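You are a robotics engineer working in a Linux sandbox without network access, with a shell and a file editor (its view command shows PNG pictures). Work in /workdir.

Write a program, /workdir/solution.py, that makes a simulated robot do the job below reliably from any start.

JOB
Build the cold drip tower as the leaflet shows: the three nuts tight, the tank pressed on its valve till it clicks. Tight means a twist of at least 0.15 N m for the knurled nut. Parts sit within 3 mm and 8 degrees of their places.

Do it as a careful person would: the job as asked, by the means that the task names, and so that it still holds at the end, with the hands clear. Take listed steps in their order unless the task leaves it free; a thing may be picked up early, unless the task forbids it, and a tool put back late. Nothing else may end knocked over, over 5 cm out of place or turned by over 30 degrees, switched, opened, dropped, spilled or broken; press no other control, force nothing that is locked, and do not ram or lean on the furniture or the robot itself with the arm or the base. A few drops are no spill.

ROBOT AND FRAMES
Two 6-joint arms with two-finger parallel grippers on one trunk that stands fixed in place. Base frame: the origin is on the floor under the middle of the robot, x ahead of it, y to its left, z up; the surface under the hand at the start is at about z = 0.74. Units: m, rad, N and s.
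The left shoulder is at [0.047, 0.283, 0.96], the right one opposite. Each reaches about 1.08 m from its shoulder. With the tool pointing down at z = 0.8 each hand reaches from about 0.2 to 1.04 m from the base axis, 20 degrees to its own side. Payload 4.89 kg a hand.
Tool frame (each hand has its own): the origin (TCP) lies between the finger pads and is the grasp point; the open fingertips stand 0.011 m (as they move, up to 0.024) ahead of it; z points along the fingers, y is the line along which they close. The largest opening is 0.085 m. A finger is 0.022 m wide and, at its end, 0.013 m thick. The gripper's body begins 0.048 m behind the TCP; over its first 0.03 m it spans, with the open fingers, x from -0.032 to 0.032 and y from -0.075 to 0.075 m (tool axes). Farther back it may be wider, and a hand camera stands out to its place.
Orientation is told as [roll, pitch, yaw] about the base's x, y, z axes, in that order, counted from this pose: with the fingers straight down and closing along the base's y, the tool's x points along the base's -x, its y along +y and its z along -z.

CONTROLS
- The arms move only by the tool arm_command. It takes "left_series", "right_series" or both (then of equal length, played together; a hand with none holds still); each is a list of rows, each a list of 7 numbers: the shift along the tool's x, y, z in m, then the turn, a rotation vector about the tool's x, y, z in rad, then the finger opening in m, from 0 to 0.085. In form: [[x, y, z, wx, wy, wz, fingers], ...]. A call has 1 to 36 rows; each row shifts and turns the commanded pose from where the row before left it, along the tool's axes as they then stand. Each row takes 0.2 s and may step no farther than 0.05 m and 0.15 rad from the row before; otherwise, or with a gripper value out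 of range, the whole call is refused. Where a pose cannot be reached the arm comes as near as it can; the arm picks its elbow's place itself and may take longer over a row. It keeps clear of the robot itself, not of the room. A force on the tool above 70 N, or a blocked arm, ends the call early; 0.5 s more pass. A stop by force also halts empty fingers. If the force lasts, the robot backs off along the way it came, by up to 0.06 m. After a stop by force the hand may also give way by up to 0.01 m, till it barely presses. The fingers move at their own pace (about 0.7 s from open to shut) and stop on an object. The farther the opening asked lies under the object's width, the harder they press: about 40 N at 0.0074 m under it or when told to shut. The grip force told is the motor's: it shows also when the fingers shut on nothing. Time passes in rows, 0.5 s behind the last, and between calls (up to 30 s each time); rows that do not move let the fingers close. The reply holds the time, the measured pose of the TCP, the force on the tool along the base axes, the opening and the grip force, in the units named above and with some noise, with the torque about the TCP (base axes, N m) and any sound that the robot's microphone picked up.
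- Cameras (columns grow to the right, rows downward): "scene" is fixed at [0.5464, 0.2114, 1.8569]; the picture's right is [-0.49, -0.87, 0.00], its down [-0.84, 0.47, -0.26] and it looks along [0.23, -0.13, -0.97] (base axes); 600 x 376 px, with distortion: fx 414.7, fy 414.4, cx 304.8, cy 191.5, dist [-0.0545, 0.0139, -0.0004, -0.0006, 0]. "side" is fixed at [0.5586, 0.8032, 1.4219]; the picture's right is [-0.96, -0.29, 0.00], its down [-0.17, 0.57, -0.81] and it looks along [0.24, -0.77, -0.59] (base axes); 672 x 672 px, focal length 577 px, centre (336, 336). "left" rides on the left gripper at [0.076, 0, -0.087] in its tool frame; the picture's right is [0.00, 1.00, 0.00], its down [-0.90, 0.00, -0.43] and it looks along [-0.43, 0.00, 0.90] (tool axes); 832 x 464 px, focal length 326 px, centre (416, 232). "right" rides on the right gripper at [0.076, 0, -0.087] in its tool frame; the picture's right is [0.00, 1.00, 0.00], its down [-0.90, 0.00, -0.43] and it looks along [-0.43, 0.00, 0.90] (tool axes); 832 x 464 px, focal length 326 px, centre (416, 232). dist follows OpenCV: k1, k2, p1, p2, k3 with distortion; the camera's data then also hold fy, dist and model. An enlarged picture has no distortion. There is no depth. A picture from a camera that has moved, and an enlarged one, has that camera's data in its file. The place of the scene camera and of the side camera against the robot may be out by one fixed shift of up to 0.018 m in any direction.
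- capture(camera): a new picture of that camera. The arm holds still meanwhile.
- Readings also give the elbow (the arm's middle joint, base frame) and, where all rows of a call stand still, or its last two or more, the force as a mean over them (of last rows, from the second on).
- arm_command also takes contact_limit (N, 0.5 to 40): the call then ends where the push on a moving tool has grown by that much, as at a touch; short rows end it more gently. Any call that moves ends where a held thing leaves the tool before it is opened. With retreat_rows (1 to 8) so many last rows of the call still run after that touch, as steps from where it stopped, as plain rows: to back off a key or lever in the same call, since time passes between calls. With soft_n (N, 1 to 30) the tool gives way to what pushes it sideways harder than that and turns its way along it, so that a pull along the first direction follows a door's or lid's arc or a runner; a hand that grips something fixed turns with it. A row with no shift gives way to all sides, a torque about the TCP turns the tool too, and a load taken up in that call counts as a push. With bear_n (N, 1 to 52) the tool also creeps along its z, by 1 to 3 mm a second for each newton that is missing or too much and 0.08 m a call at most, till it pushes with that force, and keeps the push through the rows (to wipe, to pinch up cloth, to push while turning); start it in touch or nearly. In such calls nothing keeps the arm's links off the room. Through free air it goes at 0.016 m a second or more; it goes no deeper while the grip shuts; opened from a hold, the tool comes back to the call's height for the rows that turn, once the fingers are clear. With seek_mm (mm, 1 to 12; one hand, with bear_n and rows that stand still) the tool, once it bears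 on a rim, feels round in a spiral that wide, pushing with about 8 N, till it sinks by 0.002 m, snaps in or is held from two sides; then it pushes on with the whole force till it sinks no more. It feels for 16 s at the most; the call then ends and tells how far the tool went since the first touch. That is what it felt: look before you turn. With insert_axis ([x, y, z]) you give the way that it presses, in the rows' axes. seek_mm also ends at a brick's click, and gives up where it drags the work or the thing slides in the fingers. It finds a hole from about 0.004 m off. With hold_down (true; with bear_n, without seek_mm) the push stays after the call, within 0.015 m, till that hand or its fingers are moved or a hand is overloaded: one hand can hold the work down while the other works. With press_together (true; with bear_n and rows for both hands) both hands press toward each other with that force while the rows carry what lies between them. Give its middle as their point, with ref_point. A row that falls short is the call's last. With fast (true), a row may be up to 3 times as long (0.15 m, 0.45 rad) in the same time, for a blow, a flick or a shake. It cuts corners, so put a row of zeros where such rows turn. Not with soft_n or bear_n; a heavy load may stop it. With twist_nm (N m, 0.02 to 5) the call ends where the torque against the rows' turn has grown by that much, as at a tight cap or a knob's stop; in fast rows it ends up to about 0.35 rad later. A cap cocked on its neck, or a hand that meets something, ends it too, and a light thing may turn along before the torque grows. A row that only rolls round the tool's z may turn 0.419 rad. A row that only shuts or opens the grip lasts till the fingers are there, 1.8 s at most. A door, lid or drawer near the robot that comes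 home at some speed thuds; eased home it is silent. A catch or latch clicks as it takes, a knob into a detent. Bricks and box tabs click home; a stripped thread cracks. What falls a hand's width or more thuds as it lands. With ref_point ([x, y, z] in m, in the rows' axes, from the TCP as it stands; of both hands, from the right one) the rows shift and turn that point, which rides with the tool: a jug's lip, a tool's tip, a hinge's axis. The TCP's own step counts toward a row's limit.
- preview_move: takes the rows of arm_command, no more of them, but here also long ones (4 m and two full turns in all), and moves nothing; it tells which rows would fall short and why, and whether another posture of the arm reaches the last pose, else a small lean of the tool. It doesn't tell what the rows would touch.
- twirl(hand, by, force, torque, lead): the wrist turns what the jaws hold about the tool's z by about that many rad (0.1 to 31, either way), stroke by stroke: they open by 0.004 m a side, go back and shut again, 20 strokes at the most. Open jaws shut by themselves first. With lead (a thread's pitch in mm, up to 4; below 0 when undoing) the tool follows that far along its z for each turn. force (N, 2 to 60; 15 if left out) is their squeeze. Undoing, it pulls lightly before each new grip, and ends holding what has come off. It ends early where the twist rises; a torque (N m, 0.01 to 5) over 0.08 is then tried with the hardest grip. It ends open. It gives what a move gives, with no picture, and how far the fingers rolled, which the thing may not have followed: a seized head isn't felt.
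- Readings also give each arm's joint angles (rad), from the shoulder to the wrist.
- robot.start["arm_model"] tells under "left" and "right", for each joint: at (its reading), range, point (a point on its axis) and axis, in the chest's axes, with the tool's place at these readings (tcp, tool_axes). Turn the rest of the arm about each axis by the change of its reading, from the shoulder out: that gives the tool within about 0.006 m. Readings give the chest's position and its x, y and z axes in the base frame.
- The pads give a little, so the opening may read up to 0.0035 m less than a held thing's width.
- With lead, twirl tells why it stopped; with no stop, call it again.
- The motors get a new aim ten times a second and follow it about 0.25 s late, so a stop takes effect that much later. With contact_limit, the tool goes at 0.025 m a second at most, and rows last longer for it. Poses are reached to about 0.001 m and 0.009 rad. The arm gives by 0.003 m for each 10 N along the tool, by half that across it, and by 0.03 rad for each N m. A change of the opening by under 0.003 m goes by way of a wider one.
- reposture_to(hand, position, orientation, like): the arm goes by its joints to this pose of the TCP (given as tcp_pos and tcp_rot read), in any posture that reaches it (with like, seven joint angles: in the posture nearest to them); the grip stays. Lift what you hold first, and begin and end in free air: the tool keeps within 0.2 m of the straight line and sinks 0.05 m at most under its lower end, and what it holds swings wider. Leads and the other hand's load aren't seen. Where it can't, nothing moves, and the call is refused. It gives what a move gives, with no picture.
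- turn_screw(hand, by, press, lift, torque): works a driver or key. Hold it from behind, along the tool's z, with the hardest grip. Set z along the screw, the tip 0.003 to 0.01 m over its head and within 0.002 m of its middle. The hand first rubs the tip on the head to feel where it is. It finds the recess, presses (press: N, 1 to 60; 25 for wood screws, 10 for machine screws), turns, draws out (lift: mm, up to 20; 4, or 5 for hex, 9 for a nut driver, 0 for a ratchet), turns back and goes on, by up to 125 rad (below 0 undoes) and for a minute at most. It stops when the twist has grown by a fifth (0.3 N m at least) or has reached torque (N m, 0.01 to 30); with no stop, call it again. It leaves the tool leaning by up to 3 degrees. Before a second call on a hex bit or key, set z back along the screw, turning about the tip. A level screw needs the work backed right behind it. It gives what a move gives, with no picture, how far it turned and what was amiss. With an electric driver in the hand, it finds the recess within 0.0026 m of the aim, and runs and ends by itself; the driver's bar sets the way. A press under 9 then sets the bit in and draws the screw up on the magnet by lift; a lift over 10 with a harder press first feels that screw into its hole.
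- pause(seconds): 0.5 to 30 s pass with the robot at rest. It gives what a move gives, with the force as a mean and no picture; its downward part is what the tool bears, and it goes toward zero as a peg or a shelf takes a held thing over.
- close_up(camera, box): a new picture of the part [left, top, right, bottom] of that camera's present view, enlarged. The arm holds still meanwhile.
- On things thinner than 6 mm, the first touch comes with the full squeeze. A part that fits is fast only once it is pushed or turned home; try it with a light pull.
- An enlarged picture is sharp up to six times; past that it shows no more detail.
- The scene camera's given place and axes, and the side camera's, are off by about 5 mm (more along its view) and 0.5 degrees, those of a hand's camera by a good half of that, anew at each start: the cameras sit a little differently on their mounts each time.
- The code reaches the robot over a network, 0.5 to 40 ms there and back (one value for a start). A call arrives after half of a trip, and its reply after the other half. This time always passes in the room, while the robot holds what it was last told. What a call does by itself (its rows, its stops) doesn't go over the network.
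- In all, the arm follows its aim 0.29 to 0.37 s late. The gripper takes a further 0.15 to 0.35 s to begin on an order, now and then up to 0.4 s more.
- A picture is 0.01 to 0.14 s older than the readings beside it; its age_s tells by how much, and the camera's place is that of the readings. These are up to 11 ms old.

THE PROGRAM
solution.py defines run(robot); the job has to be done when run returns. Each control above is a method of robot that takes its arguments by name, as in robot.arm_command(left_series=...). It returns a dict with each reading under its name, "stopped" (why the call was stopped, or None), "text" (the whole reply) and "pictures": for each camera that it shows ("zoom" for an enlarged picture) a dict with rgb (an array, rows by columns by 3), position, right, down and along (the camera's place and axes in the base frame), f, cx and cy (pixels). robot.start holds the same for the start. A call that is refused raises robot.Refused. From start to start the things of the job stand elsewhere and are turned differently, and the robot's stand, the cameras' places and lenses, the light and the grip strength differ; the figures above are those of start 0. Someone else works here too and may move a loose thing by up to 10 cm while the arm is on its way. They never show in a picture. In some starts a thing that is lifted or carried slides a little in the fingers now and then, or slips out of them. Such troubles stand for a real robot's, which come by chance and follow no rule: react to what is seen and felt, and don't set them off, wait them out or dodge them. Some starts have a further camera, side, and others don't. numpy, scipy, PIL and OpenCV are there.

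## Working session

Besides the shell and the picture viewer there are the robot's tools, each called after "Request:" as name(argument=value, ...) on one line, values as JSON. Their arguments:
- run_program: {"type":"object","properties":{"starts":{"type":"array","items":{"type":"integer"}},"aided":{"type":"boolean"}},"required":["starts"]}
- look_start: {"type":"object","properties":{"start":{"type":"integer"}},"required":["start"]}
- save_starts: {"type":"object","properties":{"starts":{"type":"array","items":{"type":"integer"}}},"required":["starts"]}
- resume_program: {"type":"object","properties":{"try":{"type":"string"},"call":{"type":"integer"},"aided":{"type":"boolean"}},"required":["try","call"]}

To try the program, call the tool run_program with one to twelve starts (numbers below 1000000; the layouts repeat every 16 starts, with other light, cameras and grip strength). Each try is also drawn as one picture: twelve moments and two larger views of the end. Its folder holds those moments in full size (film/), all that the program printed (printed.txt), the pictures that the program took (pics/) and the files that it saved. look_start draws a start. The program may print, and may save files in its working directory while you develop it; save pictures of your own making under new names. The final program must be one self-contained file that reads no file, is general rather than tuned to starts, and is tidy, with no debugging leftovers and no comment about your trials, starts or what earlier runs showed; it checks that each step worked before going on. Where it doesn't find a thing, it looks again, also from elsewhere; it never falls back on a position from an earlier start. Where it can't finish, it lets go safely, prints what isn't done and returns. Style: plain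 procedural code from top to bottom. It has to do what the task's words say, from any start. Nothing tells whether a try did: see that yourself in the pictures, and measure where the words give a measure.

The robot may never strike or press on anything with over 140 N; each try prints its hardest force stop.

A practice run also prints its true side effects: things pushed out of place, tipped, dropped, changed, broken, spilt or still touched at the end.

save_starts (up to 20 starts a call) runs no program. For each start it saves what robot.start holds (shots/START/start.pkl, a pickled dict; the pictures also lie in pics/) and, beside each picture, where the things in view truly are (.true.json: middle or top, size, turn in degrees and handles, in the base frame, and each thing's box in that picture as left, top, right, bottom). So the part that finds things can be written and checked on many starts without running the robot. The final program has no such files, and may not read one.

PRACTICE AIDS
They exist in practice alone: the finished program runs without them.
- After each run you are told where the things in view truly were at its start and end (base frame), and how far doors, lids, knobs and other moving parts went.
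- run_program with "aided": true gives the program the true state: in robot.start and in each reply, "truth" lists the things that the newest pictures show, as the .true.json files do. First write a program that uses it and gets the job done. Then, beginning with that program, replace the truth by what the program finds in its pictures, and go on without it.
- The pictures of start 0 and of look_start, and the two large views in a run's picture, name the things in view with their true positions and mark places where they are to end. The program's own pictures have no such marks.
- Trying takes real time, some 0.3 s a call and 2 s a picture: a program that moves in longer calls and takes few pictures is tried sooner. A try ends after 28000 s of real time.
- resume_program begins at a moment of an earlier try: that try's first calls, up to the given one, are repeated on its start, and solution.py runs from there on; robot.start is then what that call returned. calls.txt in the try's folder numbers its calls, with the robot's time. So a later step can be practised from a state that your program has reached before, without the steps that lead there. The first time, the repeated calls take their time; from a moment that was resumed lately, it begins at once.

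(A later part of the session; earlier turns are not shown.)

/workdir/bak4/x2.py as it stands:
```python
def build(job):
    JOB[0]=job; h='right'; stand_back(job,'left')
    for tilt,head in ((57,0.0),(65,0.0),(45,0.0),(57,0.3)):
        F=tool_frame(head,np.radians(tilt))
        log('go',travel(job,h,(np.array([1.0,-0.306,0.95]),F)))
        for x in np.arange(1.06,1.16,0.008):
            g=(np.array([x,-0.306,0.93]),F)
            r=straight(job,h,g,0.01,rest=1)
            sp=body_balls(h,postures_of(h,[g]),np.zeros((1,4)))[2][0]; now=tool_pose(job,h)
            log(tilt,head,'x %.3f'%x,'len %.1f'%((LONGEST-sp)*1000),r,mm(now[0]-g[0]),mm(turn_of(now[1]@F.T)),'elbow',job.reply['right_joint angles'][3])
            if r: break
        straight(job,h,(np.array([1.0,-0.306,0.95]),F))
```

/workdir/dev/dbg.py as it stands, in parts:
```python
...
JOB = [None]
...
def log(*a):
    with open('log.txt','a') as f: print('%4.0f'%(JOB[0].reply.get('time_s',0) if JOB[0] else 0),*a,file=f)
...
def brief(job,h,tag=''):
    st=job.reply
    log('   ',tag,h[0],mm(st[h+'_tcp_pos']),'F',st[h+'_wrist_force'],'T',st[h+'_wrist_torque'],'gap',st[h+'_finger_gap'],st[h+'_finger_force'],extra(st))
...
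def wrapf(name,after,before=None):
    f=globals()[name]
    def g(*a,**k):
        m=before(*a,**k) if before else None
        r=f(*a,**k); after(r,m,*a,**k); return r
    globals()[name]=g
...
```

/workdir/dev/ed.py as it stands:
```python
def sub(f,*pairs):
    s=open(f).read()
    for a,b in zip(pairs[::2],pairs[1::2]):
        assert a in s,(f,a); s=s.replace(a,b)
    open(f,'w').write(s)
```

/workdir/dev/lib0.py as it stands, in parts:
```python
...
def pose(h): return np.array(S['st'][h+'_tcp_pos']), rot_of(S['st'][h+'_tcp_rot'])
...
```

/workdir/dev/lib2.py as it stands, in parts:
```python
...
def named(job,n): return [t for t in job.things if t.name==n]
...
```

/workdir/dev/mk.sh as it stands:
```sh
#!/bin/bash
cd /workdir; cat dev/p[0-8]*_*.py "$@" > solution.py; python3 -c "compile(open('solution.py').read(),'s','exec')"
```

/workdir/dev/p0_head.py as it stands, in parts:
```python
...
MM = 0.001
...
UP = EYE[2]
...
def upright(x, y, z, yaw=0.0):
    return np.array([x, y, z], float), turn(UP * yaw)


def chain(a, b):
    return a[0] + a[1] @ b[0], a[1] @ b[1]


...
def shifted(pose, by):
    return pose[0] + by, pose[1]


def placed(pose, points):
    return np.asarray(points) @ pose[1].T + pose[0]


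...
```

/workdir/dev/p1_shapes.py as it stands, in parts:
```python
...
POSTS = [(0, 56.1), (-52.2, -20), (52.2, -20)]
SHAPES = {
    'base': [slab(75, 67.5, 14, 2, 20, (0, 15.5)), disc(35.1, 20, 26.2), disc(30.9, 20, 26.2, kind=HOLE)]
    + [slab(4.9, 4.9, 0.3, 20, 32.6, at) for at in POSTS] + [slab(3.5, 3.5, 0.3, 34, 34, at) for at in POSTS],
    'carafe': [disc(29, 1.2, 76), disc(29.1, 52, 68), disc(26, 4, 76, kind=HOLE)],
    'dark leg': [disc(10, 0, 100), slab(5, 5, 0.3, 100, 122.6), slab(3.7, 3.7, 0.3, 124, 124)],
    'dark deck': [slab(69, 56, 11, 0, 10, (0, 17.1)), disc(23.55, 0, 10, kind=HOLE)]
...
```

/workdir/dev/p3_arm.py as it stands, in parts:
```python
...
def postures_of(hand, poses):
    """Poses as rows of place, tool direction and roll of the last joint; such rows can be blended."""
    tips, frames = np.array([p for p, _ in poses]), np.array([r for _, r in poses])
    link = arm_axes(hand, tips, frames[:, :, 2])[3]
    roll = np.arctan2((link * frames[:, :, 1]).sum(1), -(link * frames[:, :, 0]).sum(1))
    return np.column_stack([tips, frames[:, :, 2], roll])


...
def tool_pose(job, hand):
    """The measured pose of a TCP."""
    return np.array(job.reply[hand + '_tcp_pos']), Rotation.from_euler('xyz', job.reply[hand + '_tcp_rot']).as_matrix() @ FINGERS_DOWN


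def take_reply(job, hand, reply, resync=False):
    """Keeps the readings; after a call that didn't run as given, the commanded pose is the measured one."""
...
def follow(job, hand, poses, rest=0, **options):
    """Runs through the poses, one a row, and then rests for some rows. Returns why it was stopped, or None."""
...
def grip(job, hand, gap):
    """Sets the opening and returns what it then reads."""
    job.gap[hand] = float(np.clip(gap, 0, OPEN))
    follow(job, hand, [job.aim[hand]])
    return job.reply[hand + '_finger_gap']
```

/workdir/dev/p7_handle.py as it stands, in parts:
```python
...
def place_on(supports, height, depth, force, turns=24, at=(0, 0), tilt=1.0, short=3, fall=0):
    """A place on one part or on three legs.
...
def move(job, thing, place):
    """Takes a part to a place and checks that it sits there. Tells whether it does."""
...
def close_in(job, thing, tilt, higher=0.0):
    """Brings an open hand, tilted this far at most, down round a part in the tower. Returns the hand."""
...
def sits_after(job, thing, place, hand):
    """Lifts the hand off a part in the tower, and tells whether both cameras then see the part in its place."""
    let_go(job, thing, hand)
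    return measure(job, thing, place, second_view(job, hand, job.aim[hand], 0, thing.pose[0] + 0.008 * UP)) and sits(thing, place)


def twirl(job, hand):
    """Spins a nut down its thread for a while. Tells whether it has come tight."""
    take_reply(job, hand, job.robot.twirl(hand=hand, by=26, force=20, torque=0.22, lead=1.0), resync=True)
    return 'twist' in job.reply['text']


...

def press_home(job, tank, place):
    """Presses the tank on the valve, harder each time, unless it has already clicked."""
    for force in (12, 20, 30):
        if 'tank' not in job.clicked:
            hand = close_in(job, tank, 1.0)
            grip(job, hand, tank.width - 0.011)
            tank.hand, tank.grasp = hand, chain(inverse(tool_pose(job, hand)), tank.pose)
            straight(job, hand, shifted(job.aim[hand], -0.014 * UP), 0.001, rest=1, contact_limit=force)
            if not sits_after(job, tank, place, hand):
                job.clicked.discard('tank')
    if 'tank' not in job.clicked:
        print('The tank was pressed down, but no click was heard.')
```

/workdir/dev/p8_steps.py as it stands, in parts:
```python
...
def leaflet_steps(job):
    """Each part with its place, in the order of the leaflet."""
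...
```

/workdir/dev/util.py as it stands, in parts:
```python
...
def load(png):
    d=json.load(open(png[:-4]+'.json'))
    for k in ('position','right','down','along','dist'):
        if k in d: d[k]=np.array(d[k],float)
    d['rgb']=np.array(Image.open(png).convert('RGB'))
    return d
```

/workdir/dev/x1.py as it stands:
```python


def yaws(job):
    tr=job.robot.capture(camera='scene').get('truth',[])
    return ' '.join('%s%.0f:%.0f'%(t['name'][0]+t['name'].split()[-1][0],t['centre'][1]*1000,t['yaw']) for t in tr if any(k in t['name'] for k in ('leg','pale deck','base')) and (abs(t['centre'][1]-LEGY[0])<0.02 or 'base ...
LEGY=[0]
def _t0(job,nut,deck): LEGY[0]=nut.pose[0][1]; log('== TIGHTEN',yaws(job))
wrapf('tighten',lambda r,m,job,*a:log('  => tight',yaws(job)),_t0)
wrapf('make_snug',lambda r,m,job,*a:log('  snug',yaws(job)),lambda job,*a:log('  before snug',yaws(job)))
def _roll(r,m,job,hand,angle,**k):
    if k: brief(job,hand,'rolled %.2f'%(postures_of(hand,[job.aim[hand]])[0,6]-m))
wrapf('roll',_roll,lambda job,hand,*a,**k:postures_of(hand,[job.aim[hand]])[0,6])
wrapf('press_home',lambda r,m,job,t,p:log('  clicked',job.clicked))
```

```bash
cd /workdir; cat dev/p4_look.py dev/p5_grasp.py
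```

```text
# ---------------------------------------------------------------- taking pictures

WIDTH, HEIGHT, FOCAL = 832, 464, 326.4


def hand_shape(gap):
    """The gripper as prisms in the tool frame, to tell what it hides."""
    y, z = gap / 2 / MM, fingertip(gap) / MM
    shape = [slab(19, 40, 1, -90, -47), disc(39, -290, -90)]
    for side in (1, -1):
        shape += [slab(12, 7.5, 1, z - 38, z + 1, (0, side * (y + 6.3))), slab(19, 17, 1, z - 62, z - 38, (0, side * (y + 14))),
                  slab(19, y / 2 + 3, 1, -70, z - 52, (0, side * (y / 2 + 10))), slab(15, 9, 1, -90, -31, (0, side * 68))]
    return shape


def picture_of(job, hand, reply):
    """The picture in a reply, with the pose of its camera and of both grippers."""
    data = reply['pictures'].get('zoom') or reply['pictures'][hand]
    frame = Rotation.from_matrix(np.column_stack([data['right'], data['down'], data['along']])).as_matrix()
    return {'camera': on_mount((np.array(data['position']), frame), job.mount[hand]), 'f': data['f'], 'cx': data['cx'], 'cy': data['cy'],
            'hand': hand, 'tool': tool_pose(job, hand), 'image': cv2.GaussianBlur(data['rgb'].astype(np.float32), (0, 0), 0.7),
            'hands': [(hand_shape(job.reply[name + '_finger_gap']), tool_pose(job, name)) for name in SIDE]}


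def capture(job, hand):
    return picture_of(job, hand, job.robot.capture(camera=hand))


def look(job, hand, points, border=0.008):
    """An enlarged picture from a hand's camera that takes in these points and a border round them."""
    local = placed(inverse(chain(tool_pose(job, hand), CAMERA)), points)
    size = np.array([WIDTH, HEIGHT])
    pixels = np.clip(local[:, :2] / np.maximum(local[:, 2:], 0.02) * FOCAL + size / 2, 0, size)
    box = size * np.clip(((np.ptp(pixels, axis=0) + 2 * border * FOCAL / max(local[:, 2].mean(), 0.05)) / size).max(), 1 / 6, 1)
    corner = np.clip((pixels.min(0) + pixels.max(0) - box) / 2, 0, size - box)
    return picture_of(job, hand, job.robot.close_up(camera=hand, box=[int(v) for v in (*corner, *(corner + box))]))


def points_of(thing, pose=None):
    return placed(pose or thing.pose, shape_balls(thing.shape)[:, :3])


def viewpoints(point, elevations, distances):
    """Tool poses whose camera sees the point from all round."""
    poses = []
    for heading in np.radians(np.arange(-150, 151, 12)):
        for elevation in np.radians(elevations):
            sight = np.array([np.cos(heading) * np.cos(elevation), np.sin(heading) * np.cos(elevation), -np.sin(elevation)])
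            for aside in (0.3, 0.6):
                frame = tool_frame(heading, np.pi / 2 - elevation - aside)
                poses += [(point - sight * distance - frame @ CAMERA[0], frame) for distance in distances]
    return poses


def watch(job, hand, point, elevations, distances, wish, skip=(), other=None):
    """Brings a hand's camera to where it sees the point freely. wish rates the directions from which it may look."""
    other = other or arm_now(job, OTHER[hand])
    poses = [job.aim[hand]] + viewpoints(point, elevations, distances)
    postures = postures_of(hand, poses)
    room, spare = clearance(job, hand, postures, hand_balls(OPEN), other=other)
    cameras = [chain(pose, CAMERA) for pose in poses]
    back = np.array([camera[0] for camera in cameras]) - point
    ray = point + unit(back)[:, None] * np.linspace(0.025, 0.25, 16)[:, None]
    free = np.minimum(room_distance(job, ray, skip).min(1),
                      (cdist(ray.reshape(-1, 3), other[0]) - other[1]).min(1).reshape(len(ray), -1).min(1))
    cost = 2 * np.clip(1 - free / 0.012, 0, 2) - wish(unit(back)) + np.linalg.norm(back, axis=1) + 0.3 * np.clip(1 - room / 0.05, 0, 1)
    cost += 0.5 * travel_length(postures - postures[0]) + 0.25 * (np.arange(len(poses)) > 0)
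    cost[(room < 0.022) | (spare < 0.005)] = np.inf
    local = placed(inverse(cameras[0]), point)
    elevation = np.degrees(np.arcsin(unit(back[0])[2]))
    if (np.abs(local[:2]) > np.array([0.4, 0.38]) * local[2]).any() or not min(elevations) - 6 < elevation < max(elevations) + 8 \
            or not 0.8 * min(distances) < local[2] < 1.15 * max(distances):
        cost[0] = np.inf
    job.gap[hand] = OPEN
    for k in np.argsort(cost)[:3]:
        if np.isfinite(cost[k]) and (k == 0 or travel(job, hand, poses[k])):
            return True
    return False


# ---------------------------------------------------------------- choosing how to hold a part

# the width between the fingers (for a deck: where the inner finger bears), the height of the pads' lowest corner,
# and the tilts of the tool that suit the part
TILTS = (0, 15, 30, 38, 42, 46, 50, 57)
GRIPS = {
    'base': (70.5, 20, (0, 12, 25, 40)),
    'carafe': (57.5, 48, TILTS),
    'dark leg': (10, 101, TILTS),
    'dark deck': (20.9, -5, TILTS),
    'cup': (46, 46, TILTS),
    'sieve': (12, 41, TILTS),
    'plate': (14, 10, TILTS),
    'pale leg': (20, 58, TILTS),
    'pale deck': (6.8, 5.5, (45,)),
    'nut': (24, 2.5, TILTS),
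    'valve': (32, 17, TILTS),
    'tank': (58, 48, TILTS),
    'lid': (14, 10.5, TILTS),
}
# for a part that has fallen over: the width between the fingers, where on its axis they close, and the hand's heading against that axis
FALLEN_GRIPS = {
    'carafe': [(57.5, 62, 0)],
    'tank': [(58, 62, 0)],
    'cup': [(46, 58, 0)],
    'sieve': [(12, 48, 0)],
    'dark leg': [(20, 82, 0), (20, 50, 0), (20, 20, 0)],
    'pale leg': [(20, 70, 0), (20, 45, 0), (20, 20, 0)],
    'nut': [(24, 18, 0), (16, 8, 90), (21, 8, 75), (24, 8, 60), (26, 12, 15), (26, 10, 30), (26, 9, 45)],
    'valve': [(32, 37, 0), (32, 26, 0)],
}
DECK_EDGES = (73.1, 69, 38.9, 69)


def tool_frame(heading, tilt):
    return turn(UP * heading) @ turn([0, -tilt, 0]) @ FINGERS_DOWN


def grasp_option(at, heading, tilt, low, width, slack, shift):
    """A way to hold a part: the tool's pose in the part's frame, the width held, and the opening to come down with."""
    frame = tool_frame(heading, tilt)
    middle = np.array([at[0], at[1], low + 0.011 * (np.cos(tilt) + abs(np.sin(tilt)))])
    return SimpleNamespace(pose=(middle - (fingertip(width) - 0.011) * frame[:, 2] + shift, frame),
                           cost=abs(tilt) + 0.1 * (tilt < 0) + 100 * np.linalg.norm(shift), width=width, opening=min(width + 2 * slack, OPEN))


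def fallen_options(thing):
    """The ways to hold a part that lies on its side or stands on its head, with the pads just off the floor."""
    axis, floor, options = thing.pose[1][:, 2], max(points_of(thing)[:, 2].min(), TABLE), []
    on_head = axis[2] < -0.9
    grips = [grip for grip in FALLEN_GRIPS[thing.name] if abs(axis[2]) < 0.3 or not grip[2]]
    for rank, (width, along, skew) in enumerate(grips):
        middle = placed(thing.pose, UP * along * MM)
        headings = np.arange(0, 360, 15) if on_head else np.unique(np.array([skew, -skew, 180 + skew, 180 - skew]) % 360)
        for tilt in np.radians(TILTS + tuple(-tilt for tilt in TILTS[1:])):
            low = max(middle[2] - 0.011 * (np.cos(tilt) + abs(np.sin(tilt))), floor + 0.003)
            for heading in np.arctan2(axis[1], axis[0]) + np.radians(headings):
                options.append(grasp_option(middle, heading, tilt, low, width * MM, 6 * MM, 0))
                options[-1].pose = chain(inverse(thing.pose), options[-1].pose)
                options[-1].cost += rank
    return options


def grasp_options(thing, headings):
    """Round parts are held across their middle, from so many headings; a deck is held between its middle hole and an edge."""
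    if lean_of(thing.pose) > 0.8:
        return fallen_options(thing)
    width, low, tilts = GRIPS[thing.name]
    low = max(low, 1.5) if thing.pose[0][2] < TABLE + 0.015 else low
    tilts, options = np.radians(sorted(set(tilts) | {-tilt for tilt in tilts})), []
    for tilt in tilts:
        if 'deck' in thing.name:
            slack, shift = (2, 0.5) if thing.name == 'pale deck' else (5, 0)
            for quarter, edge in enumerate(DECK_EDGES):
                way = turn(UP * quarter * np.pi / 2)[:, 1] * MM
                options += [grasp_option(way * (edge + width) / 2, quarter * np.pi / 2 + flip, tilt, low * MM,
                                         (edge - width) * MM, slack * MM, way * shift) for flip in (0, np.pi)]
        else:
            count = 4 if thing.name == 'dark leg' else headings
            shifts = (0, min(0.3 * width, 8) * MM) if tilt > 0.9 else (0,)
            slack = 5 if thing.name in ('base', 'nut') else 9
            options += [grasp_option((0, 0), heading, tilt, low * MM, width * MM, slack * MM, -shift * turn(UP * heading)[:, 0])
                        for heading in np.arange(count) * 2 * np.pi / count for shift in shifts]
    if thing.name == 'base':  # it is heavy, and hangs steadiest when the fingers close across it at a slant
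        for option in options:
            option.cost += 4 * abs(1 - 2 * option.pose[1][0, 1] ** 2)
    return options


def hover_height(thing):
    """How far over its grasp the open hand is well clear of the part."""
    return max(bounds(thing.shape)[7] - GRIPS[thing.name][1] * MM + 0.02, 0.045)


def pose_costs(job, hand, poses, opening, rise, skip):
    """How awkward each tool pose is, together with the way straight up from it; infinite where it can't be done."""
    postures = postures_of(hand, [shifted(pose, UP * rise * k) for pose in poses for k in (0, 0.5, 1)])
    centres, radii, spare = body_balls(hand, postures, hand_balls(opening))
    spare = spare.reshape(-1, 3).min(1)
    costs, good = np.full(len(poses), np.inf), spare > 0.002
    if good.any():
        room = (room_distance(job, centres[np.repeat(good, 3)], skip) - radii).reshape(good.sum(), 3, -1)
        crowding = (np.clip(1 - room / 0.025, 0, 1) ** 2).max(1) @ np.where(radii > 0.008, 1.0, 0.03)
        lowest = centres[::3][good]
        on_rim = at_cells(job.rims, lowest) & (lowest[..., 2] - radii < TABLE + 0.011)
        cost = crowding + 0.6 * on_rim.sum(1) + np.clip(1 - spare[good] / 0.035, 0, 1) + 0.1 * np.abs(postures[::3, 6][good])
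        costs[good] = np.where((room - np.where(radii > 0.008, 4 * MM, 0)).min((1, 2)) > -0.5 * MM, cost, np.inf)
    return costs


def best_placing(job, hand, thing, grasp, width, place):
    """The cost and the pose of the best of a part's turns at its place, when held with this tool pose."""
    poses = [chain(place.pose, upright(0, 0, 0, 2 * np.pi * k / place.turns)) for k in range(place.turns)]
    tools = [shifted(chain(pose, grasp), UP * place.fall) for pose in poses]
    costs = pose_costs(job, hand, tools, min(width + 0.008, OPEN), max(place.depth + 0.012 - place.fall, 0.03), [thing])
    costs[[lean_of((None, -frame)) > place.tilt + 0.1 for _, frame in tools]] = np.inf
    return costs.min(), poses[costs.argmin()]


def best_grasp(job, thing, place, options):
    best = np.inf, None
    skip = [] if thing.name == 'base' else [thing]
    for hand in SIDE:
        costs = np.full(len(options), np.inf)
        for opening in {option.opening for option in options}:
            same = [k for k, option in enumerate(options) if option.opening == opening]
            poses = [chain(thing.pose, options[k].pose) for k in same]
            costs[same] = pose_costs(job, hand, poses, opening, hover_height(thing), skip)
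        costs += [option.cost for option in options]
        for at, frame in thing.barred:
            if np.linalg.norm(at - thing.pose[0]) < 0.15:
                costs += [2 * (frame[:, 1] @ thing.pose[1] @ option.pose[1][:, 1]) ** 4 for option in options]
        tried = set()
        for k in np.argsort(costs):
            kind = tuple(np.round([options[k].width, options[k].pose[0][2], *options[k].pose[1][2]], 3))
            if costs[k] >= best[0] or (place and place.turns == 24 and kind in tried):
                continue
            tried.add(kind)
            total = costs[k] + (best_placing(job, hand, thing, options[k].pose, options[k].width, place)[0] if place else 0)
            if total < best[0]:
                best = total, (hand, options[k])
    return best[1]


def choose_grasp(job, thing, place=None):
    """The hand and the grasp that suit both the part where it is and its place, or None."""
    return best_grasp(job, thing, place, grasp_options(thing, 24)) or best_grasp(job, thing, place, grasp_options(thing, 72))
```

```bash
cd /workdir; cat dev/lg.sh; for r in runs/032_start209 runs/032_start211 runs/032_start212; do echo $r; grep -E "TIGHTEN|tight|snug|rolled|TW" $r/log.txt | cut -c1-260 | head -34; done
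```

```text
#!/bin/bash
# lg.sh run [from-pattern] [lines]
f=/workdir/runs/$1/log.txt
sed 's/ True / /; s/\[-0\.0/[0.0/g; s/ -0\.0/ 0.0/g; s/stopped in row [0-9]* ([a-z]* hand): //; s/; the commanded pose[^"]*//; s/the force on the tool changed by as much as was asked/contact/' $f | grep -A${3:-400} -m1 "${2:-SURVEY}" | cut -c1-${4:-200}
runs/032_start209
 722 == TIGHTEN tb-3:-90 dl-3:-90 pl-3:0 pd-3:-90
 796     TW r [791.0 -2.8 998.6] F [0.3, -0.4, 0.1] T [-0.01, 0.0, 0.03] gap 0.0364 0.0 ['fingers rolled: 18.326', 'strokes: 7']
 858     TW r [791.2 -1.4 996.5] F [1.0, -0.2, 0.5] T [0.0, -0.01, 0.02] gap 0.0369 0.2 ['fingers rolled: 15.708', 'strokes: 6']
 858   before snug tb-3:-90 dl-3:-94 pl-3:-7 pd-4:-91
 875     rolled 2.40 r [791.6 -2.0 993.9] F [0.6, -0.8, 8.7] T [-0.02, 0.04, 0.09] gap 0.0222 21.8 []
 884     rolled 0.05 r [791.0 -1.7 989.1] F [-0.1, 0.8, 0.1] T [0.0, 0.02, -0.01] gap 0.0227 21.5 ['stopped in row 6 (right hand): the torque grew by the amount asked; the commanded pose is now the measured one']
 885   snug tb-3:-90 dl-3:-94 pl-3:-3 pd-3:-90
 902     TW r [790.5 -3.0 990.6] F [-0.6, 0.3, 0.3] T [0.01, -0.01, 0.0] gap 0.0341 0.0 ['fingers rolled: 2.426', 'strokes: 3', 'stopped: the twist at the wrist rose to the torque asked for']
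 909   => tight tb-3:-90 dl-3:-94 pl-3:-2 pd-3:-90
 950 == TIGHTEN tb-3:-90 dl49:-92 pl48:-92
1024     TW l [715.7 48.7 997.9] F [0.0, -0.1, -0.2] T [-0.01, 0.02, 0.03] gap 0.0365 0.2 ['fingers rolled: 18.5', 'strokes: 7']
1086     TW l [716.4 48.9 996.0] F [0.1, 0.0, 0.2] T [-0.01, -0.02, 0.0] gap 0.0343 0.1 ['fingers rolled: 15.708', 'strokes: 6']
1086   before snug tb-3:-90 dl49:-94 pl49:-98
1101     rolled 2.40 l [716.7 49.1 995.1] F [-1.3, 0.5, 11.5] T [-0.02, 0.1, 0.03] gap 0.0223 21.8 []
1112     rolled 1.58 l [716.2 48.9 989.5] F [-1.4, -0.4, 0.6] T [-0.04, -0.01, -0.07] gap 0.0221 21.7 ['stopped in row 17 (left hand): the torque grew by the amount asked; the commanded pose is now the measured one']
1113   snug tb-3:-90 dl49:-94 pl49:-98
1126     TW l [716.1 48.7 989.6] F [0.2, -0.6, -0.4] T [-0.02, -0.02, -0.03] gap 0.0344 0.0 ['fingers rolled: 0.157', 'strokes: 2', 'stopped: the twist at the wrist rose to the torque asked for']
1132   => tight tb-3:-90 dl49:-94 pl49:-98
1176 == TIGHTEN tb-3:-90 dl-55:-91 pl-56:-91
1255     TW r [716.8 -55.8 998.3] F [-0.9, -0.1, -0.6] T [0.01, 0.01, 0.01] gap 0.0368 0.1 ['fingers rolled: 18.326', 'strokes: 7']
1317     TW r [715.9 -55.0 996.2] F [0.9, -0.1, 0.7] T [0.01, -0.01, 0.0] gap 0.0365 0.1 ['fingers rolled: 15.708', 'strokes: 6']
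1317   before snug tb-3:-90 dl-55:-94 pl-55:-98
1332     rolled 2.39 r [716.2 -55.3 995.3] F [-0.6, 0.1, 9.7] T [0.0, -0.01, 0.03] gap 0.0219 21.4 []
1344     rolled 1.67 r [717.0 -54.8 989.3] F [-0.3, -0.3, 1.1] T [-0.02, -0.03, -0.02] gap 0.0219 21.4 ['stopped in row 18 (right hand): the torque grew by the amount asked; the commanded pose is now the measured one']
1345   snug tb-3:-90 dl-55:-94 pl-55:-98
1358     TW r [716.9 -55.1 989.6] F [-0.2, 0.2, 1.2] T [0.01, -0.01, 0.01] gap 0.0344 0.1 ['fingers rolled: 0.332', 'strokes: 2', 'stopped: the twist at the wrist rose to the torque asked for']
1366   => tight tb-3:-90 dl-55:-93 pl-55:-97
1463     TW l [732.2 -0.3 1048.4] F [-0.4, 0.0, 0.4] T [-0.02, -0.01, 0.03] gap 0.0571 24.0 ['heard: snap', "stopped in row 15 (left hand): the force on the tool changed by as much as was asked; the commanded pose now lies on the row's line, as far along as t"
runs/032_start211
 743 == TIGHTEN tb68:-90 dl69:-90 pl68:-90 pd69:-90
 822     TW l [827.5 69.4 997.3] F [0.2, 0.9, 0.2] T [-0.01, -0.01, 0.02] gap 0.0343 0.2 ['fingers rolled: 18.326', 'strokes: 7']
 886     TW l [827.4 68.4 995.7] F [0.1, 0.2, 0.3] T [0.02, -0.01, -0.01] gap 0.0343 0.1 ['fingers rolled: 15.708', 'strokes: 6']
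 886   before snug tb68:-90 dl69:-94 pl69:-98 pd68:-90
 901     rolled 2.40 l [826.8 68.7 994.3] F [-0.9, -0.2, 12.0] T [-0.01, 0.08, 0.02] gap 0.022 28.1 []
 910     rolled 0.03 l [826.5 68.4 989.3] F [0.8, 0.2, 1.0] T [0.03, -0.04, -0.01] gap 0.0221 29.8 ['stopped in row 6 (left hand): the torque grew by the amount asked; the commanded pose is now the measured one']
 912   snug tb68:-90 dl68:-93 pl69:-92 pd68:-89
 928     TW l [827.0 68.5 989.8] F [0.1, 0.8, 0.4] T [0.0, -0.02, -0.02] gap 0.0332 0.1 ['fingers rolled: 1.449', 'strokes: 3', 'stopped: the twist at the wrist rose to the torque asked for']
 934   => tight tb68:-91 dl68:-95 pl68:-98 pd67:-90
 973 == TIGHTEN tb68:-91 dl120:-91 pl120:-91
1050     TW l [752.9 120.1 998.0] F [0.3, 0.9, 0.1] T [0.0, -0.03, 0.01] gap 0.0363 0.1 ['fingers rolled: 18.326', 'strokes: 7']
1113     TW l [752.4 118.0 996.1] F [0.3, 0.2, -0.6] T [0.0, 0.01, 0.01] gap 0.0343 0.1 ['fingers rolled: 15.708', 'strokes: 6']
1113   before snug tb68:-91 dl120:-94 pl119:-98
1129     rolled 2.40 l [753.1 118.7 995.1] F [-0.6, 1.9, 10.0] T [-0.05, -0.05, 0.03] gap 0.0219 28.1 []
1140     rolled 0.79 l [752.6 118.2 989.4] F [-0.3, -0.1, 0.6] T [0.04, 0.02, -0.04] gap 0.0221 29.6 ['stopped in row 11 (left hand): the torque grew by the amount asked; the commanded pose is now the measured one']
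1142   snug tb68:-91 dl120:-92 pl119:-95
1157     TW l [753.7 118.4 989.6] F [0.1, 0.2, -0.1] T [0.0, -0.01, 0.0] gap 0.033 0.0 ['fingers rolled: 1.379', 'strokes: 3', 'stopped: the twist at the wrist rose to the torque asked for']
1163   => tight tb68:-91 dl120:-92 pl119:-96
1204 == TIGHTEN tb68:-91 dl16:-91 pl16:-91
1277     TW l [751.1 15.7 998.0] F [0.0, 0.4, -0.3] T [-0.01, 0.04, -0.01] gap 0.0343 0.1 ['fingers rolled: 18.5', 'strokes: 7']
1340     TW l [750.6 16.0 996.7] F [-1.1, 0.2, 0.3] T [-0.02, 0.0, -0.01] gap 0.0343 0.1 ['fingers rolled: 15.708', 'strokes: 6']
1340   before snug tb68:-91 dl16:-94 pl16:-98
1355     rolled 2.40 l [750.7 15.9 995.9] F [-0.1, 0.3, 7.9] T [-0.02, 0.0, -0.01] gap 0.0227 28.6 []
1365     rolled 1.15 l [750.7 15.6 989.8] F [0.5, -0.1, 1.0] T [-0.04, -0.07, -0.03] gap 0.0218 30.3 ['stopped in row 14 (left hand): the torque grew by the amount asked; the commanded pose is now the measured one']
1367   snug tb68:-91 dl16:-94 pl16:-94
1380     TW l [750.9 15.7 989.8] F [-1.0, 0.3, 0.6] T [0.01, -0.03, -0.02] gap 0.034 0.1 ['fingers rolled: 0.14', 'strokes: 2', 'stopped: the twist at the wrist rose to the torque asked for']
1387   => tight tb68:-91 dl16:-94 pl16:-94
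1485     TW r [764.0 63.1 1048.2] F [0.6, 0.0, 0.7] T [-0.03, -0.04, 0.0] gap 0.0557 29.2 ['heard: snap', "stopped in row 16 (right hand): the force on the tool changed by as much as was asked; the commanded pose now lies on the row's line, as far along as "]
runs/032_start212
 752 == TIGHTEN tb127:-90 dl127:-90 pl127:-92 pd129:-91
 830     TW l [853.3 127.2 998.0] F [-0.4, -0.1, -0.1] T [0.0, 0.03, 0.02] gap 0.0354 0.0 ['fingers rolled: 18.326', 'strokes: 7']
 893     TW l [852.7 125.5 997.0] F [-0.1, -0.7, -0.5] T [-0.03, 0.03, 0.0] gap 0.0343 0.1 ['fingers rolled: 15.708', 'strokes: 6']
 893   before snug tb127:-90 dl127:-94 pl127:-97 pd128:-90
 908     rolled 2.40 l [852.7 125.9 995.8] F [0.2, 0.0, 9.4] T [-0.09, 0.08, 0.02] gap 0.0218 33.0 []
 921     rolled 1.53 l [853.3 125.9 990.1] F [0.2, 0.5, 0.8] T [-0.08, 0.18, -0.04] gap 0.0222 40.4 ['stopped in row 17 (left hand): the torque grew by the amount asked; the commanded pose is now the measured one']
 922   snug tb127:-90 dl127:-94 pl127:-94 pd127:-89
 936     TW l [853.9 126.2 991.0] F [0.0, 0.0, 0.7] T [-0.01, 0.03, -0.01] gap 0.0335 0.0 ['fingers rolled: 0.244', 'strokes: 2', 'stopped: the twist at the wrist rose to the torque asked for']
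 942   => tight tb127:-90 dl127:-94 pl127:-96 pd128:-91
 985 == TIGHTEN tb127:-90 dl179:-90 pl180:-90
1063     TW l [777.2 180.1 998.6] F [-0.1, 0.2, -0.2] T [0.01, -0.01, -0.02] gap 0.0345 0.1 ['fingers rolled: 18.151', 'strokes: 7']
1126     TW l [779.3 178.5 996.5] F [0.0, 0.3, -0.6] T [0.01, 0.0, 0.01] gap 0.0345 0.0 ['fingers rolled: 15.708', 'strokes: 6']
1126   before snug tb127:-90 dl179:-94 pl179:-98
1141     rolled 2.40 l [779.7 178.1 995.2] F [-2.4, 0.5, 10.2] T [0.01, 0.15, 0.01] gap 0.0232 36.2 []
1151     rolled 0.33 l [779.4 178.6 989.5] F [-1.2, -0.7, 1.5] T [0.01, 0.04, -0.05] gap 0.0234 36.7 ['stopped in row 8 (left hand): the torque grew by the amount asked; the commanded pose is now the measured one']
1152   snug tb127:-90 dl179:-92 pl179:-93
1168     TW l [781.0 178.7 989.9] F [0.0, 0.0, -0.4] T [0.0, 0.02, -0.01] gap 0.0352 0.0 ['fingers rolled: 1.396', 'strokes: 3', 'stopped: the twist at the wrist rose to the torque asked for']
1175   => tight tb127:-90 dl179:-92 pl179:-95
1219 == TIGHTEN tb127:-90 dl75:-90 pl76:-90
1294     TW l [776.4 74.0 998.8] F [0.4, 0.2, -0.1] T [0.04, -0.02, -0.01] gap 0.0355 0.1 ['fingers rolled: 18.326', 'strokes: 7']
1356     TW l [776.3 76.2 997.6] F [0.7, -0.7, -0.2] T [0.02, 0.06, -0.01] gap 0.0361 0.1 ['fingers rolled: 15.708', 'strokes: 6']
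1356   before snug tb127:-90 dl75:-94 pl76:-97
1372     rolled 2.40 l [777.1 75.7 997.6] F [-0.7, -1.0, 11.9] T [-0.11, 0.12, 0.02] gap 0.0238 39.4 []
1384     rolled 1.77 l [777.5 75.2 990.7] F [0.7, -0.6, -0.4] T [-0.08, -0.05, -0.03] gap 0.0224 35.2 ['stopped in row 19 (left hand): the torque grew by the amount asked; the commanded pose is now the measured one']
1385   snug tb127:-90 dl75:-93 pl76:-92
1399     TW l [777.6 75.3 990.5] F [0.4, 0.1, -0.7] T [-0.02, 0.03, 0.02] gap 0.0338 0.0 ['fingers rolled: 0.14', 'strokes: 2', 'stopped: the twist at the wrist rose to the torque asked for']
1405   => tight tb127:-90 dl75:-91 pl75:-92
1497     TW r [786.2 122.1 1044.7] F [1.4, 0.0, 1.6] T [0.07, 0.0, 0.0] gap 0.0574 38.5 ['heard: snap', "stopped in row 15 (right hand): the force on the tool changed by as much as was asked; the commanded pose now lies on the row's line, as far along as "]
```

```bash
cd /workdir; cat dev/rs0.py; echo ------; cat dev/x2.py; echo -----; cat dev/ed.py; ls runs/032_start209 | head -80 | tr '\n' ' '; grep STATE runs/032_start209/log.txt
```

```text
def build(job):
    R='/workdir/runs/022_start27/'
    V=pickle.load(open(R+'survey.pkl','rb')); r=pickle.load(open(R+'rec038.pkl','rb'))
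    job.mount,job.white,job.table_room,job.tray_room=V['mount'],V['white'],V['table_room'],V['tray_room']
    for t,(n,p) in zip(job.things,V['things']): t.pose=p
    steps=leaflet_steps(job)
    for t,(n,p,h) in zip(job.things,r['things']): t.pose=p
    job.site=upright(0.736,0.056,0.74,-np.pi/2); job.things[0].built=True
    JOB[0]=job
    k=[t.name for t,_ in steps].index('nut')
    for t,_ in steps[:k]: t.built=True
    job.gap={h:min(job.reply[h+'_finger_gap'],OPEN) for h in SIDE}
    log('ok',measure(job,steps[k-1][0],steps[k-1][1],['left','right']))
    for thing,place in steps[k:]:
        if not move(job,thing,place): log('FAILED'); break
        thing.built=True
------


def build(job):
    survey(job); base=job.things[0]
    for hd in (22.5,45,27,36,30,22.5,45):
        opts=[grasp_option((0,0),np.radians(s*hd+f),0,20*MM,70.5*MM,5*MM,0) for s in (1,-1) for f in (0,180)]
        ch=best_grasp(job,base,None,opts)
        if not ch: log('HD',hd,'none'); continue
        hand,o=ch
        if not hover_over(job,base,hand,o): continue
        rest=base.pose
        if not pick_up(job,base,hand,o): log('HD',hd,'pick failed'); continue
        out=[]
        for k in range(2):
            job.robot.capture(camera=hand); t=[t for t in job.robot.capture(camera='scene')['truth'] if 'base' in t['name']]
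            out.append(t[0]['tilt'] if t else None)
            a=job.aim[hand]; straight(job,hand,shifted(a,UP*0.06),0.03); straight(job,hand,a,0.03,rest=2)
        log('HD',hd,'force',job.reply[hand+'_finger_force'],'gap',job.reply[hand+'_finger_gap'],'tilts',out)
        straight(job,hand,shifted(job.aim[hand],-UP*0.04),0.003,contact_limit=9)
        let_go(job,base,hand); base.pose=rest
-----
def sub(f,*pairs):
    s=open(f).read()
    for a,b in zip(pairs[::2],pairs[1::2]):
        assert a in s,(f,a); s=s.replace(a,b)
    open(f,'w').write(s)
calls.txt film film.png log.txt pics printed.txt rec001.pkl rec002.pkl rec003.pkl rec004.pkl rec005.pkl rec006.pkl rec007.pkl rec008.pkl rec009.pkl rec010.pkl rec011.pkl rec012.pkl rec013.pkl rec014.pkl rec015.pkl rec016.pkl rec017.pkl rec018.pkl rec019.pkl rec020.pkl rec021.pkl rec022.pkl rec023.pkl rec024.pkl rec025.pkl rec026.pkl rec027.pkl rec028.pkl rec029.pkl rec030.pkl rec031.pkl rec032.pkl rec033.pkl rec034.pkl rec035.pkl rec036.pkl rec037.pkl rec038.pkl rec039.pkl rec040.pkl rec041.pkl rec042.pkl rec043.pkl rec044.pkl rec045.pkl rec046.pkl rec047.pkl rec048.pkl rec049.pkl rec050.pkl rec051.pkl rec052.pkl rec053.pkl rec054.pkl rec055.pkl rec056.pkl rec057.pkl rec058.pkl rec059.pkl rec060.pkl solution.py state0017.pkl state0037.pkl state0067.pkl state0096.pkl state0126.pkl state0162.pkl state0189.pkl state0242.pkl state0270.pkl state0297.pkl state0326.pkl state0358.pkl state0387.pkl   26   STATE 17 base
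  87   STATE 37 carafe
 133   STATE 67 dark leg
 174   STATE 96 dark leg
 221   STATE 126 dark leg
 273   STATE 162 dark deck
 313   STATE 189 cup
 405   STATE 242 sieve
 450   STATE 270 plate
 489   STATE 297 pale leg
 534   STATE 326 pale leg
 581   STATE 358 pale leg
 626   STATE 387 pale deck
 672   STATE 417 nut
 909   STATE 476 nut
1132   STATE 529 nut
1366   STATE 585 valve
1416   STATE 619 tank
1466   STATE 654 lid
```

```bash
cd /workdir/dev; cp -r /workdir/dev /workdir/bak5 2>/dev/null; python3 - <<'E'
from ed import sub
s=open('p7_handle.py').read()
a=s.index('def twirl(job, hand):'); b=s.index('def press_home')
new='''def twirl(job, hand, torque):
    """Spins a nut down its thread for a while. Tells whether the twist rose to this torque."""
    take_reply(job, hand, job.robot.twirl(hand=hand, by=26, force=20, torque=torque, lead=1.0), resync=True)
    return 'twist' in job.reply['text']


def roll(job, hand, angle, stride=0.14, wait=0, **options):
    """Waits for some rows and then turns the tool about its z."""
    angles = [0] * wait + list(np.linspace(0, angle, 2 + int(abs(angle) / stride))[1:])
    follow(job, hand, [chain(job.aim[hand], upright(0, 0, 0, part)) for part in angles], rest=1, **options)
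    if options:
        job.aim[hand] = tool_pose(job, hand)


def straighten_leg(job, nut, hand):
    """A nut drags its leg round in the play of the socket: turns both back, then the nut home under a push that holds the leg."""
    grip(job, hand, nut.width + 0.01)
    roll(job, hand, -postures_of(hand, [job.aim[hand]])[0, 6])
    grip(job, hand, nut.width - 0.011)
    roll(job, hand, -0.9)
    roll(job, hand, 0.12)
    roll(job, hand, 1.6, 0.07, wait=5, bear_n=12, twist_nm=0.12)
    grip(job, hand, nut.width + 0.01)


def tighten(job, nut, deck):
    """Screws a nut that sits on a leg's stud down on the deck till it is tight."""
    post = min(POSTS, key=lambda at: np.linalg.norm(placed(deck.pose, np.array([*at, 0]) * MM) - nut.pose[0]))
    for _ in range(3):
        hand = close_in(job, nut, 0, 3.5 * MM)
        height = job.aim[hand][0][2]
        tight = any(twirl(job, hand, 0.1) for _ in range(3))
        if tight:
            straighten_leg(job, nut, hand)
            tight = twirl(job, hand, 0.22)
        sunk = min(height - job.aim[hand][0][2], 6.5 * MM)
        nut.pose = shifted(nut.pose, -UP * sunk * tight)
        if (sits_after(job, nut, place_on([deck], 10.5, 0, 0, at=post), hand) or sunk > 4.5 * MM) and tight:
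            return
    raise RuntimeError('a nut does not come tight')


'''
open('p7_handle.py','w').write(s[:a]+new+s[b:])
sub('x1.py',"wrapf('make_snug'","wrapf('straighten_leg'",
"""def _roll(r,m,job,hand,angle,**k):
    if k: brief(job,hand,'rolled %.2f'%(postures_of(hand,[job.aim[hand]])[0,6]-m))""",
"""def _roll(r,m,job,hand,angle,*a,**k):
    if k: brief(job,hand,'rolled %.2f'%(postures_of(hand,[job.aim[hand]])[0,6]-m))
    if DETAIL: log('    roll %.2f'%angle,yaws(job))""","LEGY=[0]","LEGY=[0]; DETAIL=True")
E
cat > rs1.py <<'E'


def build(job):
    d=pickle.load(open(STATEFILE,'rb'))
    for k,v in d.items(): setattr(job,k,v)
    JOB[0]=job
    for t in job.things: t.shape=SHAPES[t.name]
    for thing,place in leaflet_steps(job):
        if thing.built: continue
        if thing.name==UNTIL: break
        if not move(job,thing,place): log('FAILED'); break
        if thing.name=='nut': tighten(job,thing,named(job,'pale deck')[0])
        if thing.name=='tank': press_home(job,thing,place)
        thing.built=True
E
cat > cfg.py <<'E'
STATEFILE='/workdir/runs/032_start209/state0417.pkl'; UNTIL='valve'
E
cd ..; dev/mk.sh dev/dbg.py dev/x1.py dev/rs1.py dev/cfg.py; sed -n 410,420p runs/032_start209/calls.txt | cut -c1-100
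```

```text
410 658.9 s close_up
411 660.1 s arm_command
412 661.1 s arm_command
413 662.2 s arm_command
414 663.2 s arm_command
415 668.8 s arm_command
416 670.4 s arm_command
417 672.4 s arm_command
418 672.4 s close_up
419 672.4 s close_up
420 676.5 s arm_command
```

Request:
resume_program(try="032_start209", call=417, aided=true)

```text
start 209: the program ran to its end; ended at 1448 s after 191 calls; force stops 0; side effects: none; picture: runs/033_start209/film.png
truly, at the start (base frame, m): tower base middle [0.842, 0.03, 0.757], turned 147.0 degrees; dark leg middle [0.928, -0.135, 0.807], turned -90.0 degrees; pale leg middle [0.866, -0.135, 0.798], turned -90.0 degrees; dark leg middle [0.928, -0.215, 0.807], turned -90.0 degrees; pale leg middle [0.866, -0.215, 0.798], turned -90.0 degrees; dark leg middle [0.928, -0.295, 0.807], turned -90.0 degrees; pale leg middle [0.866, -0.295, 0.798], turned -90.0 degrees; dark deck middle [0.875, 0.38, 0.766], turned -90.0 degrees; pale deck middle [0.725, 0.38, 0.766], turned -90.0 degrees; coffee carafe middle [1.026, -0.245, 0.778], turned -41.0 degrees; filter cup middle [0.669, -0.299, 0.778], turned 75.0 degrees; filter sieve middle [0.61, -0.095, 0.767], turned 139.0 degrees; shower plate middle [0.803, 0.19, 0.751], turned 149.0 degrees; drip valve middle [0.984, 0.01, 0.761], turned -30.0 degrees; tank lid middle [0.779, -0.304, 0.756], turned 7.0 degrees; knurled nut middle [0.971, 0.287, 0.75], turned 44.0 degrees
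truly, at the end (base frame, m): tower base middle [0.751, -0.004, 0.757], turned -90.0 degrees; dark leg middle [0.792, -0.003, 0.822], turned -93.0 degrees; pale leg middle [0.792, -0.004, 0.923], turned -6.0 degrees; dark leg middle [0.715, 0.048, 0.822], turned -93.0 degrees; pale leg middle [0.716, 0.048, 0.923], turned -94.0 degrees; dark leg middle [0.716, -0.056, 0.822], turned -94.0 degrees; pale leg middle [0.716, -0.056, 0.923], turned -97.0 degrees; dark deck middle [0.753, -0.004, 0.865], turned -90.0 degrees; pale deck middle [0.722, 0.374, 0.766], turned -87.0 degrees; coffee carafe middle [0.737, -0.003, 0.798], turned -26.0 degrees; filter cup middle [0.736, -0.003, 0.878], turned 91.0 degrees; filter sieve middle [0.735, -0.004, 0.876], turned 141.0 degrees; shower plate middle [0.736, -0.003, 0.916], turned 135.0 degrees; drip valve middle [0.984, 0.01, 0.761], turned -30.0 degrees; tank lid middle [0.779, -0.304, 0.756], turned 7.0 degrees; knurled nut middle [0.716, -0.056, 0.973], turned 6.0 degrees
```

```bash
cd /workdir; cut -c1-220 runs/033_start209/log.txt | head -60; cat runs/033_start209/printed.txt
```

```text
 670   STATE 0 nut
 670 == MOVE nut [628.2 322.6 739.6] y-0.0 l1.1 to [716.6 49.2 971.4] y90.5 l0.0
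 673     ! travel failed left [520.0 360.0 1050.0] None
 673     ! travel failed right [619.9 322.4 812.5] None
 677   hover False  d [0.0 0.0 0.0] l1.1 
 682   hover True n78 n91 d [3.9 0.8 0.0] l13.2 
 694   pick False left tilt 22 w24  gap 0.0343 0.0
 700   hover True n92 n90 d [-0.7 -1.3 0.0] l13.2 
 712   pick True left tilt 21 w24  gap 0.0222 20.9
 721   meas1 True H86 p19 p20 p88 moved [-0.9 -1.4 2.7] seat moved [0.2 -0.4 -0.3] off [-0.9 -1.5 22.4] y0.0 l1.7 
 729   meas2 True H91 p23 p21 p88 moved [-0.1 -0.2 0.1] seat moved [0.3 0.0 -0.1] off [-0.7 -0.7 8.3] y0.0 l0.4 
 737   lower [-0.0 0.1 -0.7] from [0.2 0.3 8.0] F [-0.4, -1.0, 0.1] stop
 741   meas3 True n85 p22 p23 p94 moved [-0.8 0.1 -1.0] seat moved [0.1 0.4 -0.0] off [-0.8 -0.2 -1.0] y0.0 l0.7 
 741   => True nut [716.4 48.9 969.9] y90.8 l0.7 seat [-0.8 -0.2 -1.0]
 741 == TIGHTEN tb-4:-90 dl48:-90 pl49:-90
 815     TW l [716.1 48.2 997.5] F [0.1, 0.4, 0.2] T [-0.01, 0.02, 0.02] gap 0.036 0.0 ['fingers rolled: 18.5', 'strokes: 7']
 877     TW l [715.9 48.1 997.1] F [0.4, -0.2, 0.0] T [-0.01, 0.01, -0.02] gap 0.0371 0.1 ['fingers rolled: 15.533', 'strokes: 6']
 912     TW l [715.9 46.8 996.6] F [0.6, -0.5, 0.1] T [-0.01, 0.0, 0.0] gap 0.0356 0.1 ['fingers rolled: 4.346', 'strokes: 4', 'stopped: the twist at the wrist rose to the torque asked for']
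 912   before snug tb-4:-90 dl48:-94 pl48:-97
 915     roll 0.14 tb-4:-90 dl48:-94 pl48:-97
 919     roll -0.90 tb-4:-90 dl48:-83 pl47:-75
 920     roll 0.12 tb-4:-90 dl48:-86 pl48:-83
 922     ! left ['stopped in row 9 (left hand): the torque grew by the amount asked; the commanded pose is now the measured one']
 922     rolled 0.23 l [716.1 47.5 995.5] F [0.4, 0.7, 2.0] T [0.02, -0.01, 0.0] gap 0.0227 20.9 ['stopped in row 9 (left hand): the torque grew by the amount asked; the commanded pose is now the measured one']
 922     roll 1.60 tb-4:-90 dl48:-87 pl48:-91
 924   snug tb-4:-90 dl48:-87 pl48:-91
 937     TW l [715.9 47.9 995.6] F [-0.5, 0.5, 0.6] T [-0.07, 0.02, 0.0] gap 0.035 0.1 ['fingers rolled: 0.436', 'strokes: 2', 'stopped: the twist at the wrist rose to the torque asked for']
 944   meas4 True n80 p20 p26 moved [-1.1 -1.0 -1.8] seat moved [0.0 0.0 0.0] off [-1.3 -1.4 -0.9] y0.0 l0.9 
 944   => tight tb-4:-90 dl48:-94 pl48:-95
 944   STATE 71 nut
 944 == MOVE nut [705.3 188.3 739.4] y-0.1 l2.2 to [792.4 -3.5 971.2] y-180.0 l0.0
 952   hover True n79 n82 d [-0.1 0.7 0.0] l0.1 
 960   pick True left tilt 15 w24  gap 0.0221 20.2
 969   meas5 True H94 p22 p21 p89 moved [1.5 0.5 -0.5] seat moved [-0.5 0.1 -0.4] off [1.8 0.8 18.0] y0.0 l0.9 
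 972   meas6 True H90 p18 p18 p94 moved [-0.2 -0.2 0.1] seat moved [0.0 -0.1 -0.1] off [-0.1 0.2 7.9] y0.0 l0.3 
 978   lower [0.1 -0.1 -1.1] from [-0.1 0.2 7.9] F [-0.8, 0.7, -0.3] stop
 981   meas7 True n85 p20 p21 p86 moved [-0.7 0.1 -0.7] seat moved [0.2 0.4 0.0] off [-0.9 -0.3 -0.7] y0.0 l0.5 
 981   => True nut [791.3 -3.3 970.0] y44.8 l0.5 seat [-0.9 -0.3 -0.7]
 981 == TIGHTEN tb-4:-90 dl-3:-90 pl-4:0
1056     TW r [791.9 -5.0 998.4] F [-0.8, 0.2, 1.0] T [-0.01, 0.01, 0.04] gap 0.036 0.0 ['fingers rolled: 18.326', 'strokes: 7']
1119     TW r [792.6 -4.6 997.1] F [0.2, 0.0, -0.2] T [-0.01, -0.01, 0.01] gap 0.0362 0.1 ['fingers rolled: 15.708', 'strokes: 6']
1154     TW r [791.8 -4.1 996.9] F [-0.4, -0.1, -0.1] T [-0.03, 0.0, -0.02] gap 0.0345 0.0 ['fingers rolled: 4.346', 'strokes: 4', 'stopped: the twist at the wrist rose to the torque asked for']
1154   before snug tb-4:-90 dl-3:-94 pl-3:-7
1156     roll -0.01 tb-4:-90 dl-3:-94 pl-3:-7
1160     roll -0.90 tb-4:-90 dl-3:-85 pl-4:10
1161     roll 0.12 tb-4:-90 dl-3:-86 pl-4:3
1164     ! right ['stopped in row 12 (right hand): the torque grew by the amount asked; the commanded pose is now the measured one']
1164     rolled 0.39 r [791.5 -3.8 995.9] F [-0.1, 0.2, 0.9] T [0.04, -0.04, -0.01] gap 0.0224 22.4 ['stopped in row 12 (right hand): the torque grew by the amount asked; the commanded pose is now the measured one']
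1164     roll 1.60 tb-4:-90 dl-3:-87 pl-3:-1
1166   snug tb-4:-90 dl-3:-87 pl-3:-1
1179     TW r [791.6 -3.5 996.0] F [0.9, 0.9, -0.2] T [0.0, 0.01, -0.03] gap 0.0349 0.0 ['fingers rolled: 0.436', 'strokes: 2', 'stopped: the twist at the wrist rose to the torque asked for']
1186   meas8 True n74 p13 p21 moved [0.2 -0.1 -3.3] seat moved [0.0 0.0 0.0] off [-0.6 0.3 -0.2] y0.0 l0.6 
1186   => tight tb-4:-90 dl-3:-94 pl-3:-8
1186   STATE 124 nut
1186 == MOVE nut [970.0 287.3 740.9] y-0.1 l8.0 to [715.7 -54.8 971.5] y90.0 l0.0
1193   hover True n69 n88 d [-1.8 -0.2 0.0] l16.6 TRUE[1.8 -0.1 -2.9] y44 l15
1204   pick True left tilt 25 w24  gap 0.0241 23.6
1214   meas9 True H85 p27 p31 p89 moved [-0.3 1.1 1.1] seat moved [1.4 -1.0 -1.1] off [-0.6 3.9 20.4] y-0.0 l0.8 TRUE[0.5 -1.1 0.3] y13 l1
1222   meas10 True H78 p25 p25 p93 moved [-0.1 -0.2 0.0] seat moved [-0.1 0.0 -0.8] off [-0.5 -0.6 8.2] y0.0 l0.3 TRUE[0.5 -0.8 0.2] y13 l1
1233   lower [-0.5 0.2 1.1] from [-0.5 -0.1 7.8] F [-0.7, 0.8, -0.3] stop
```

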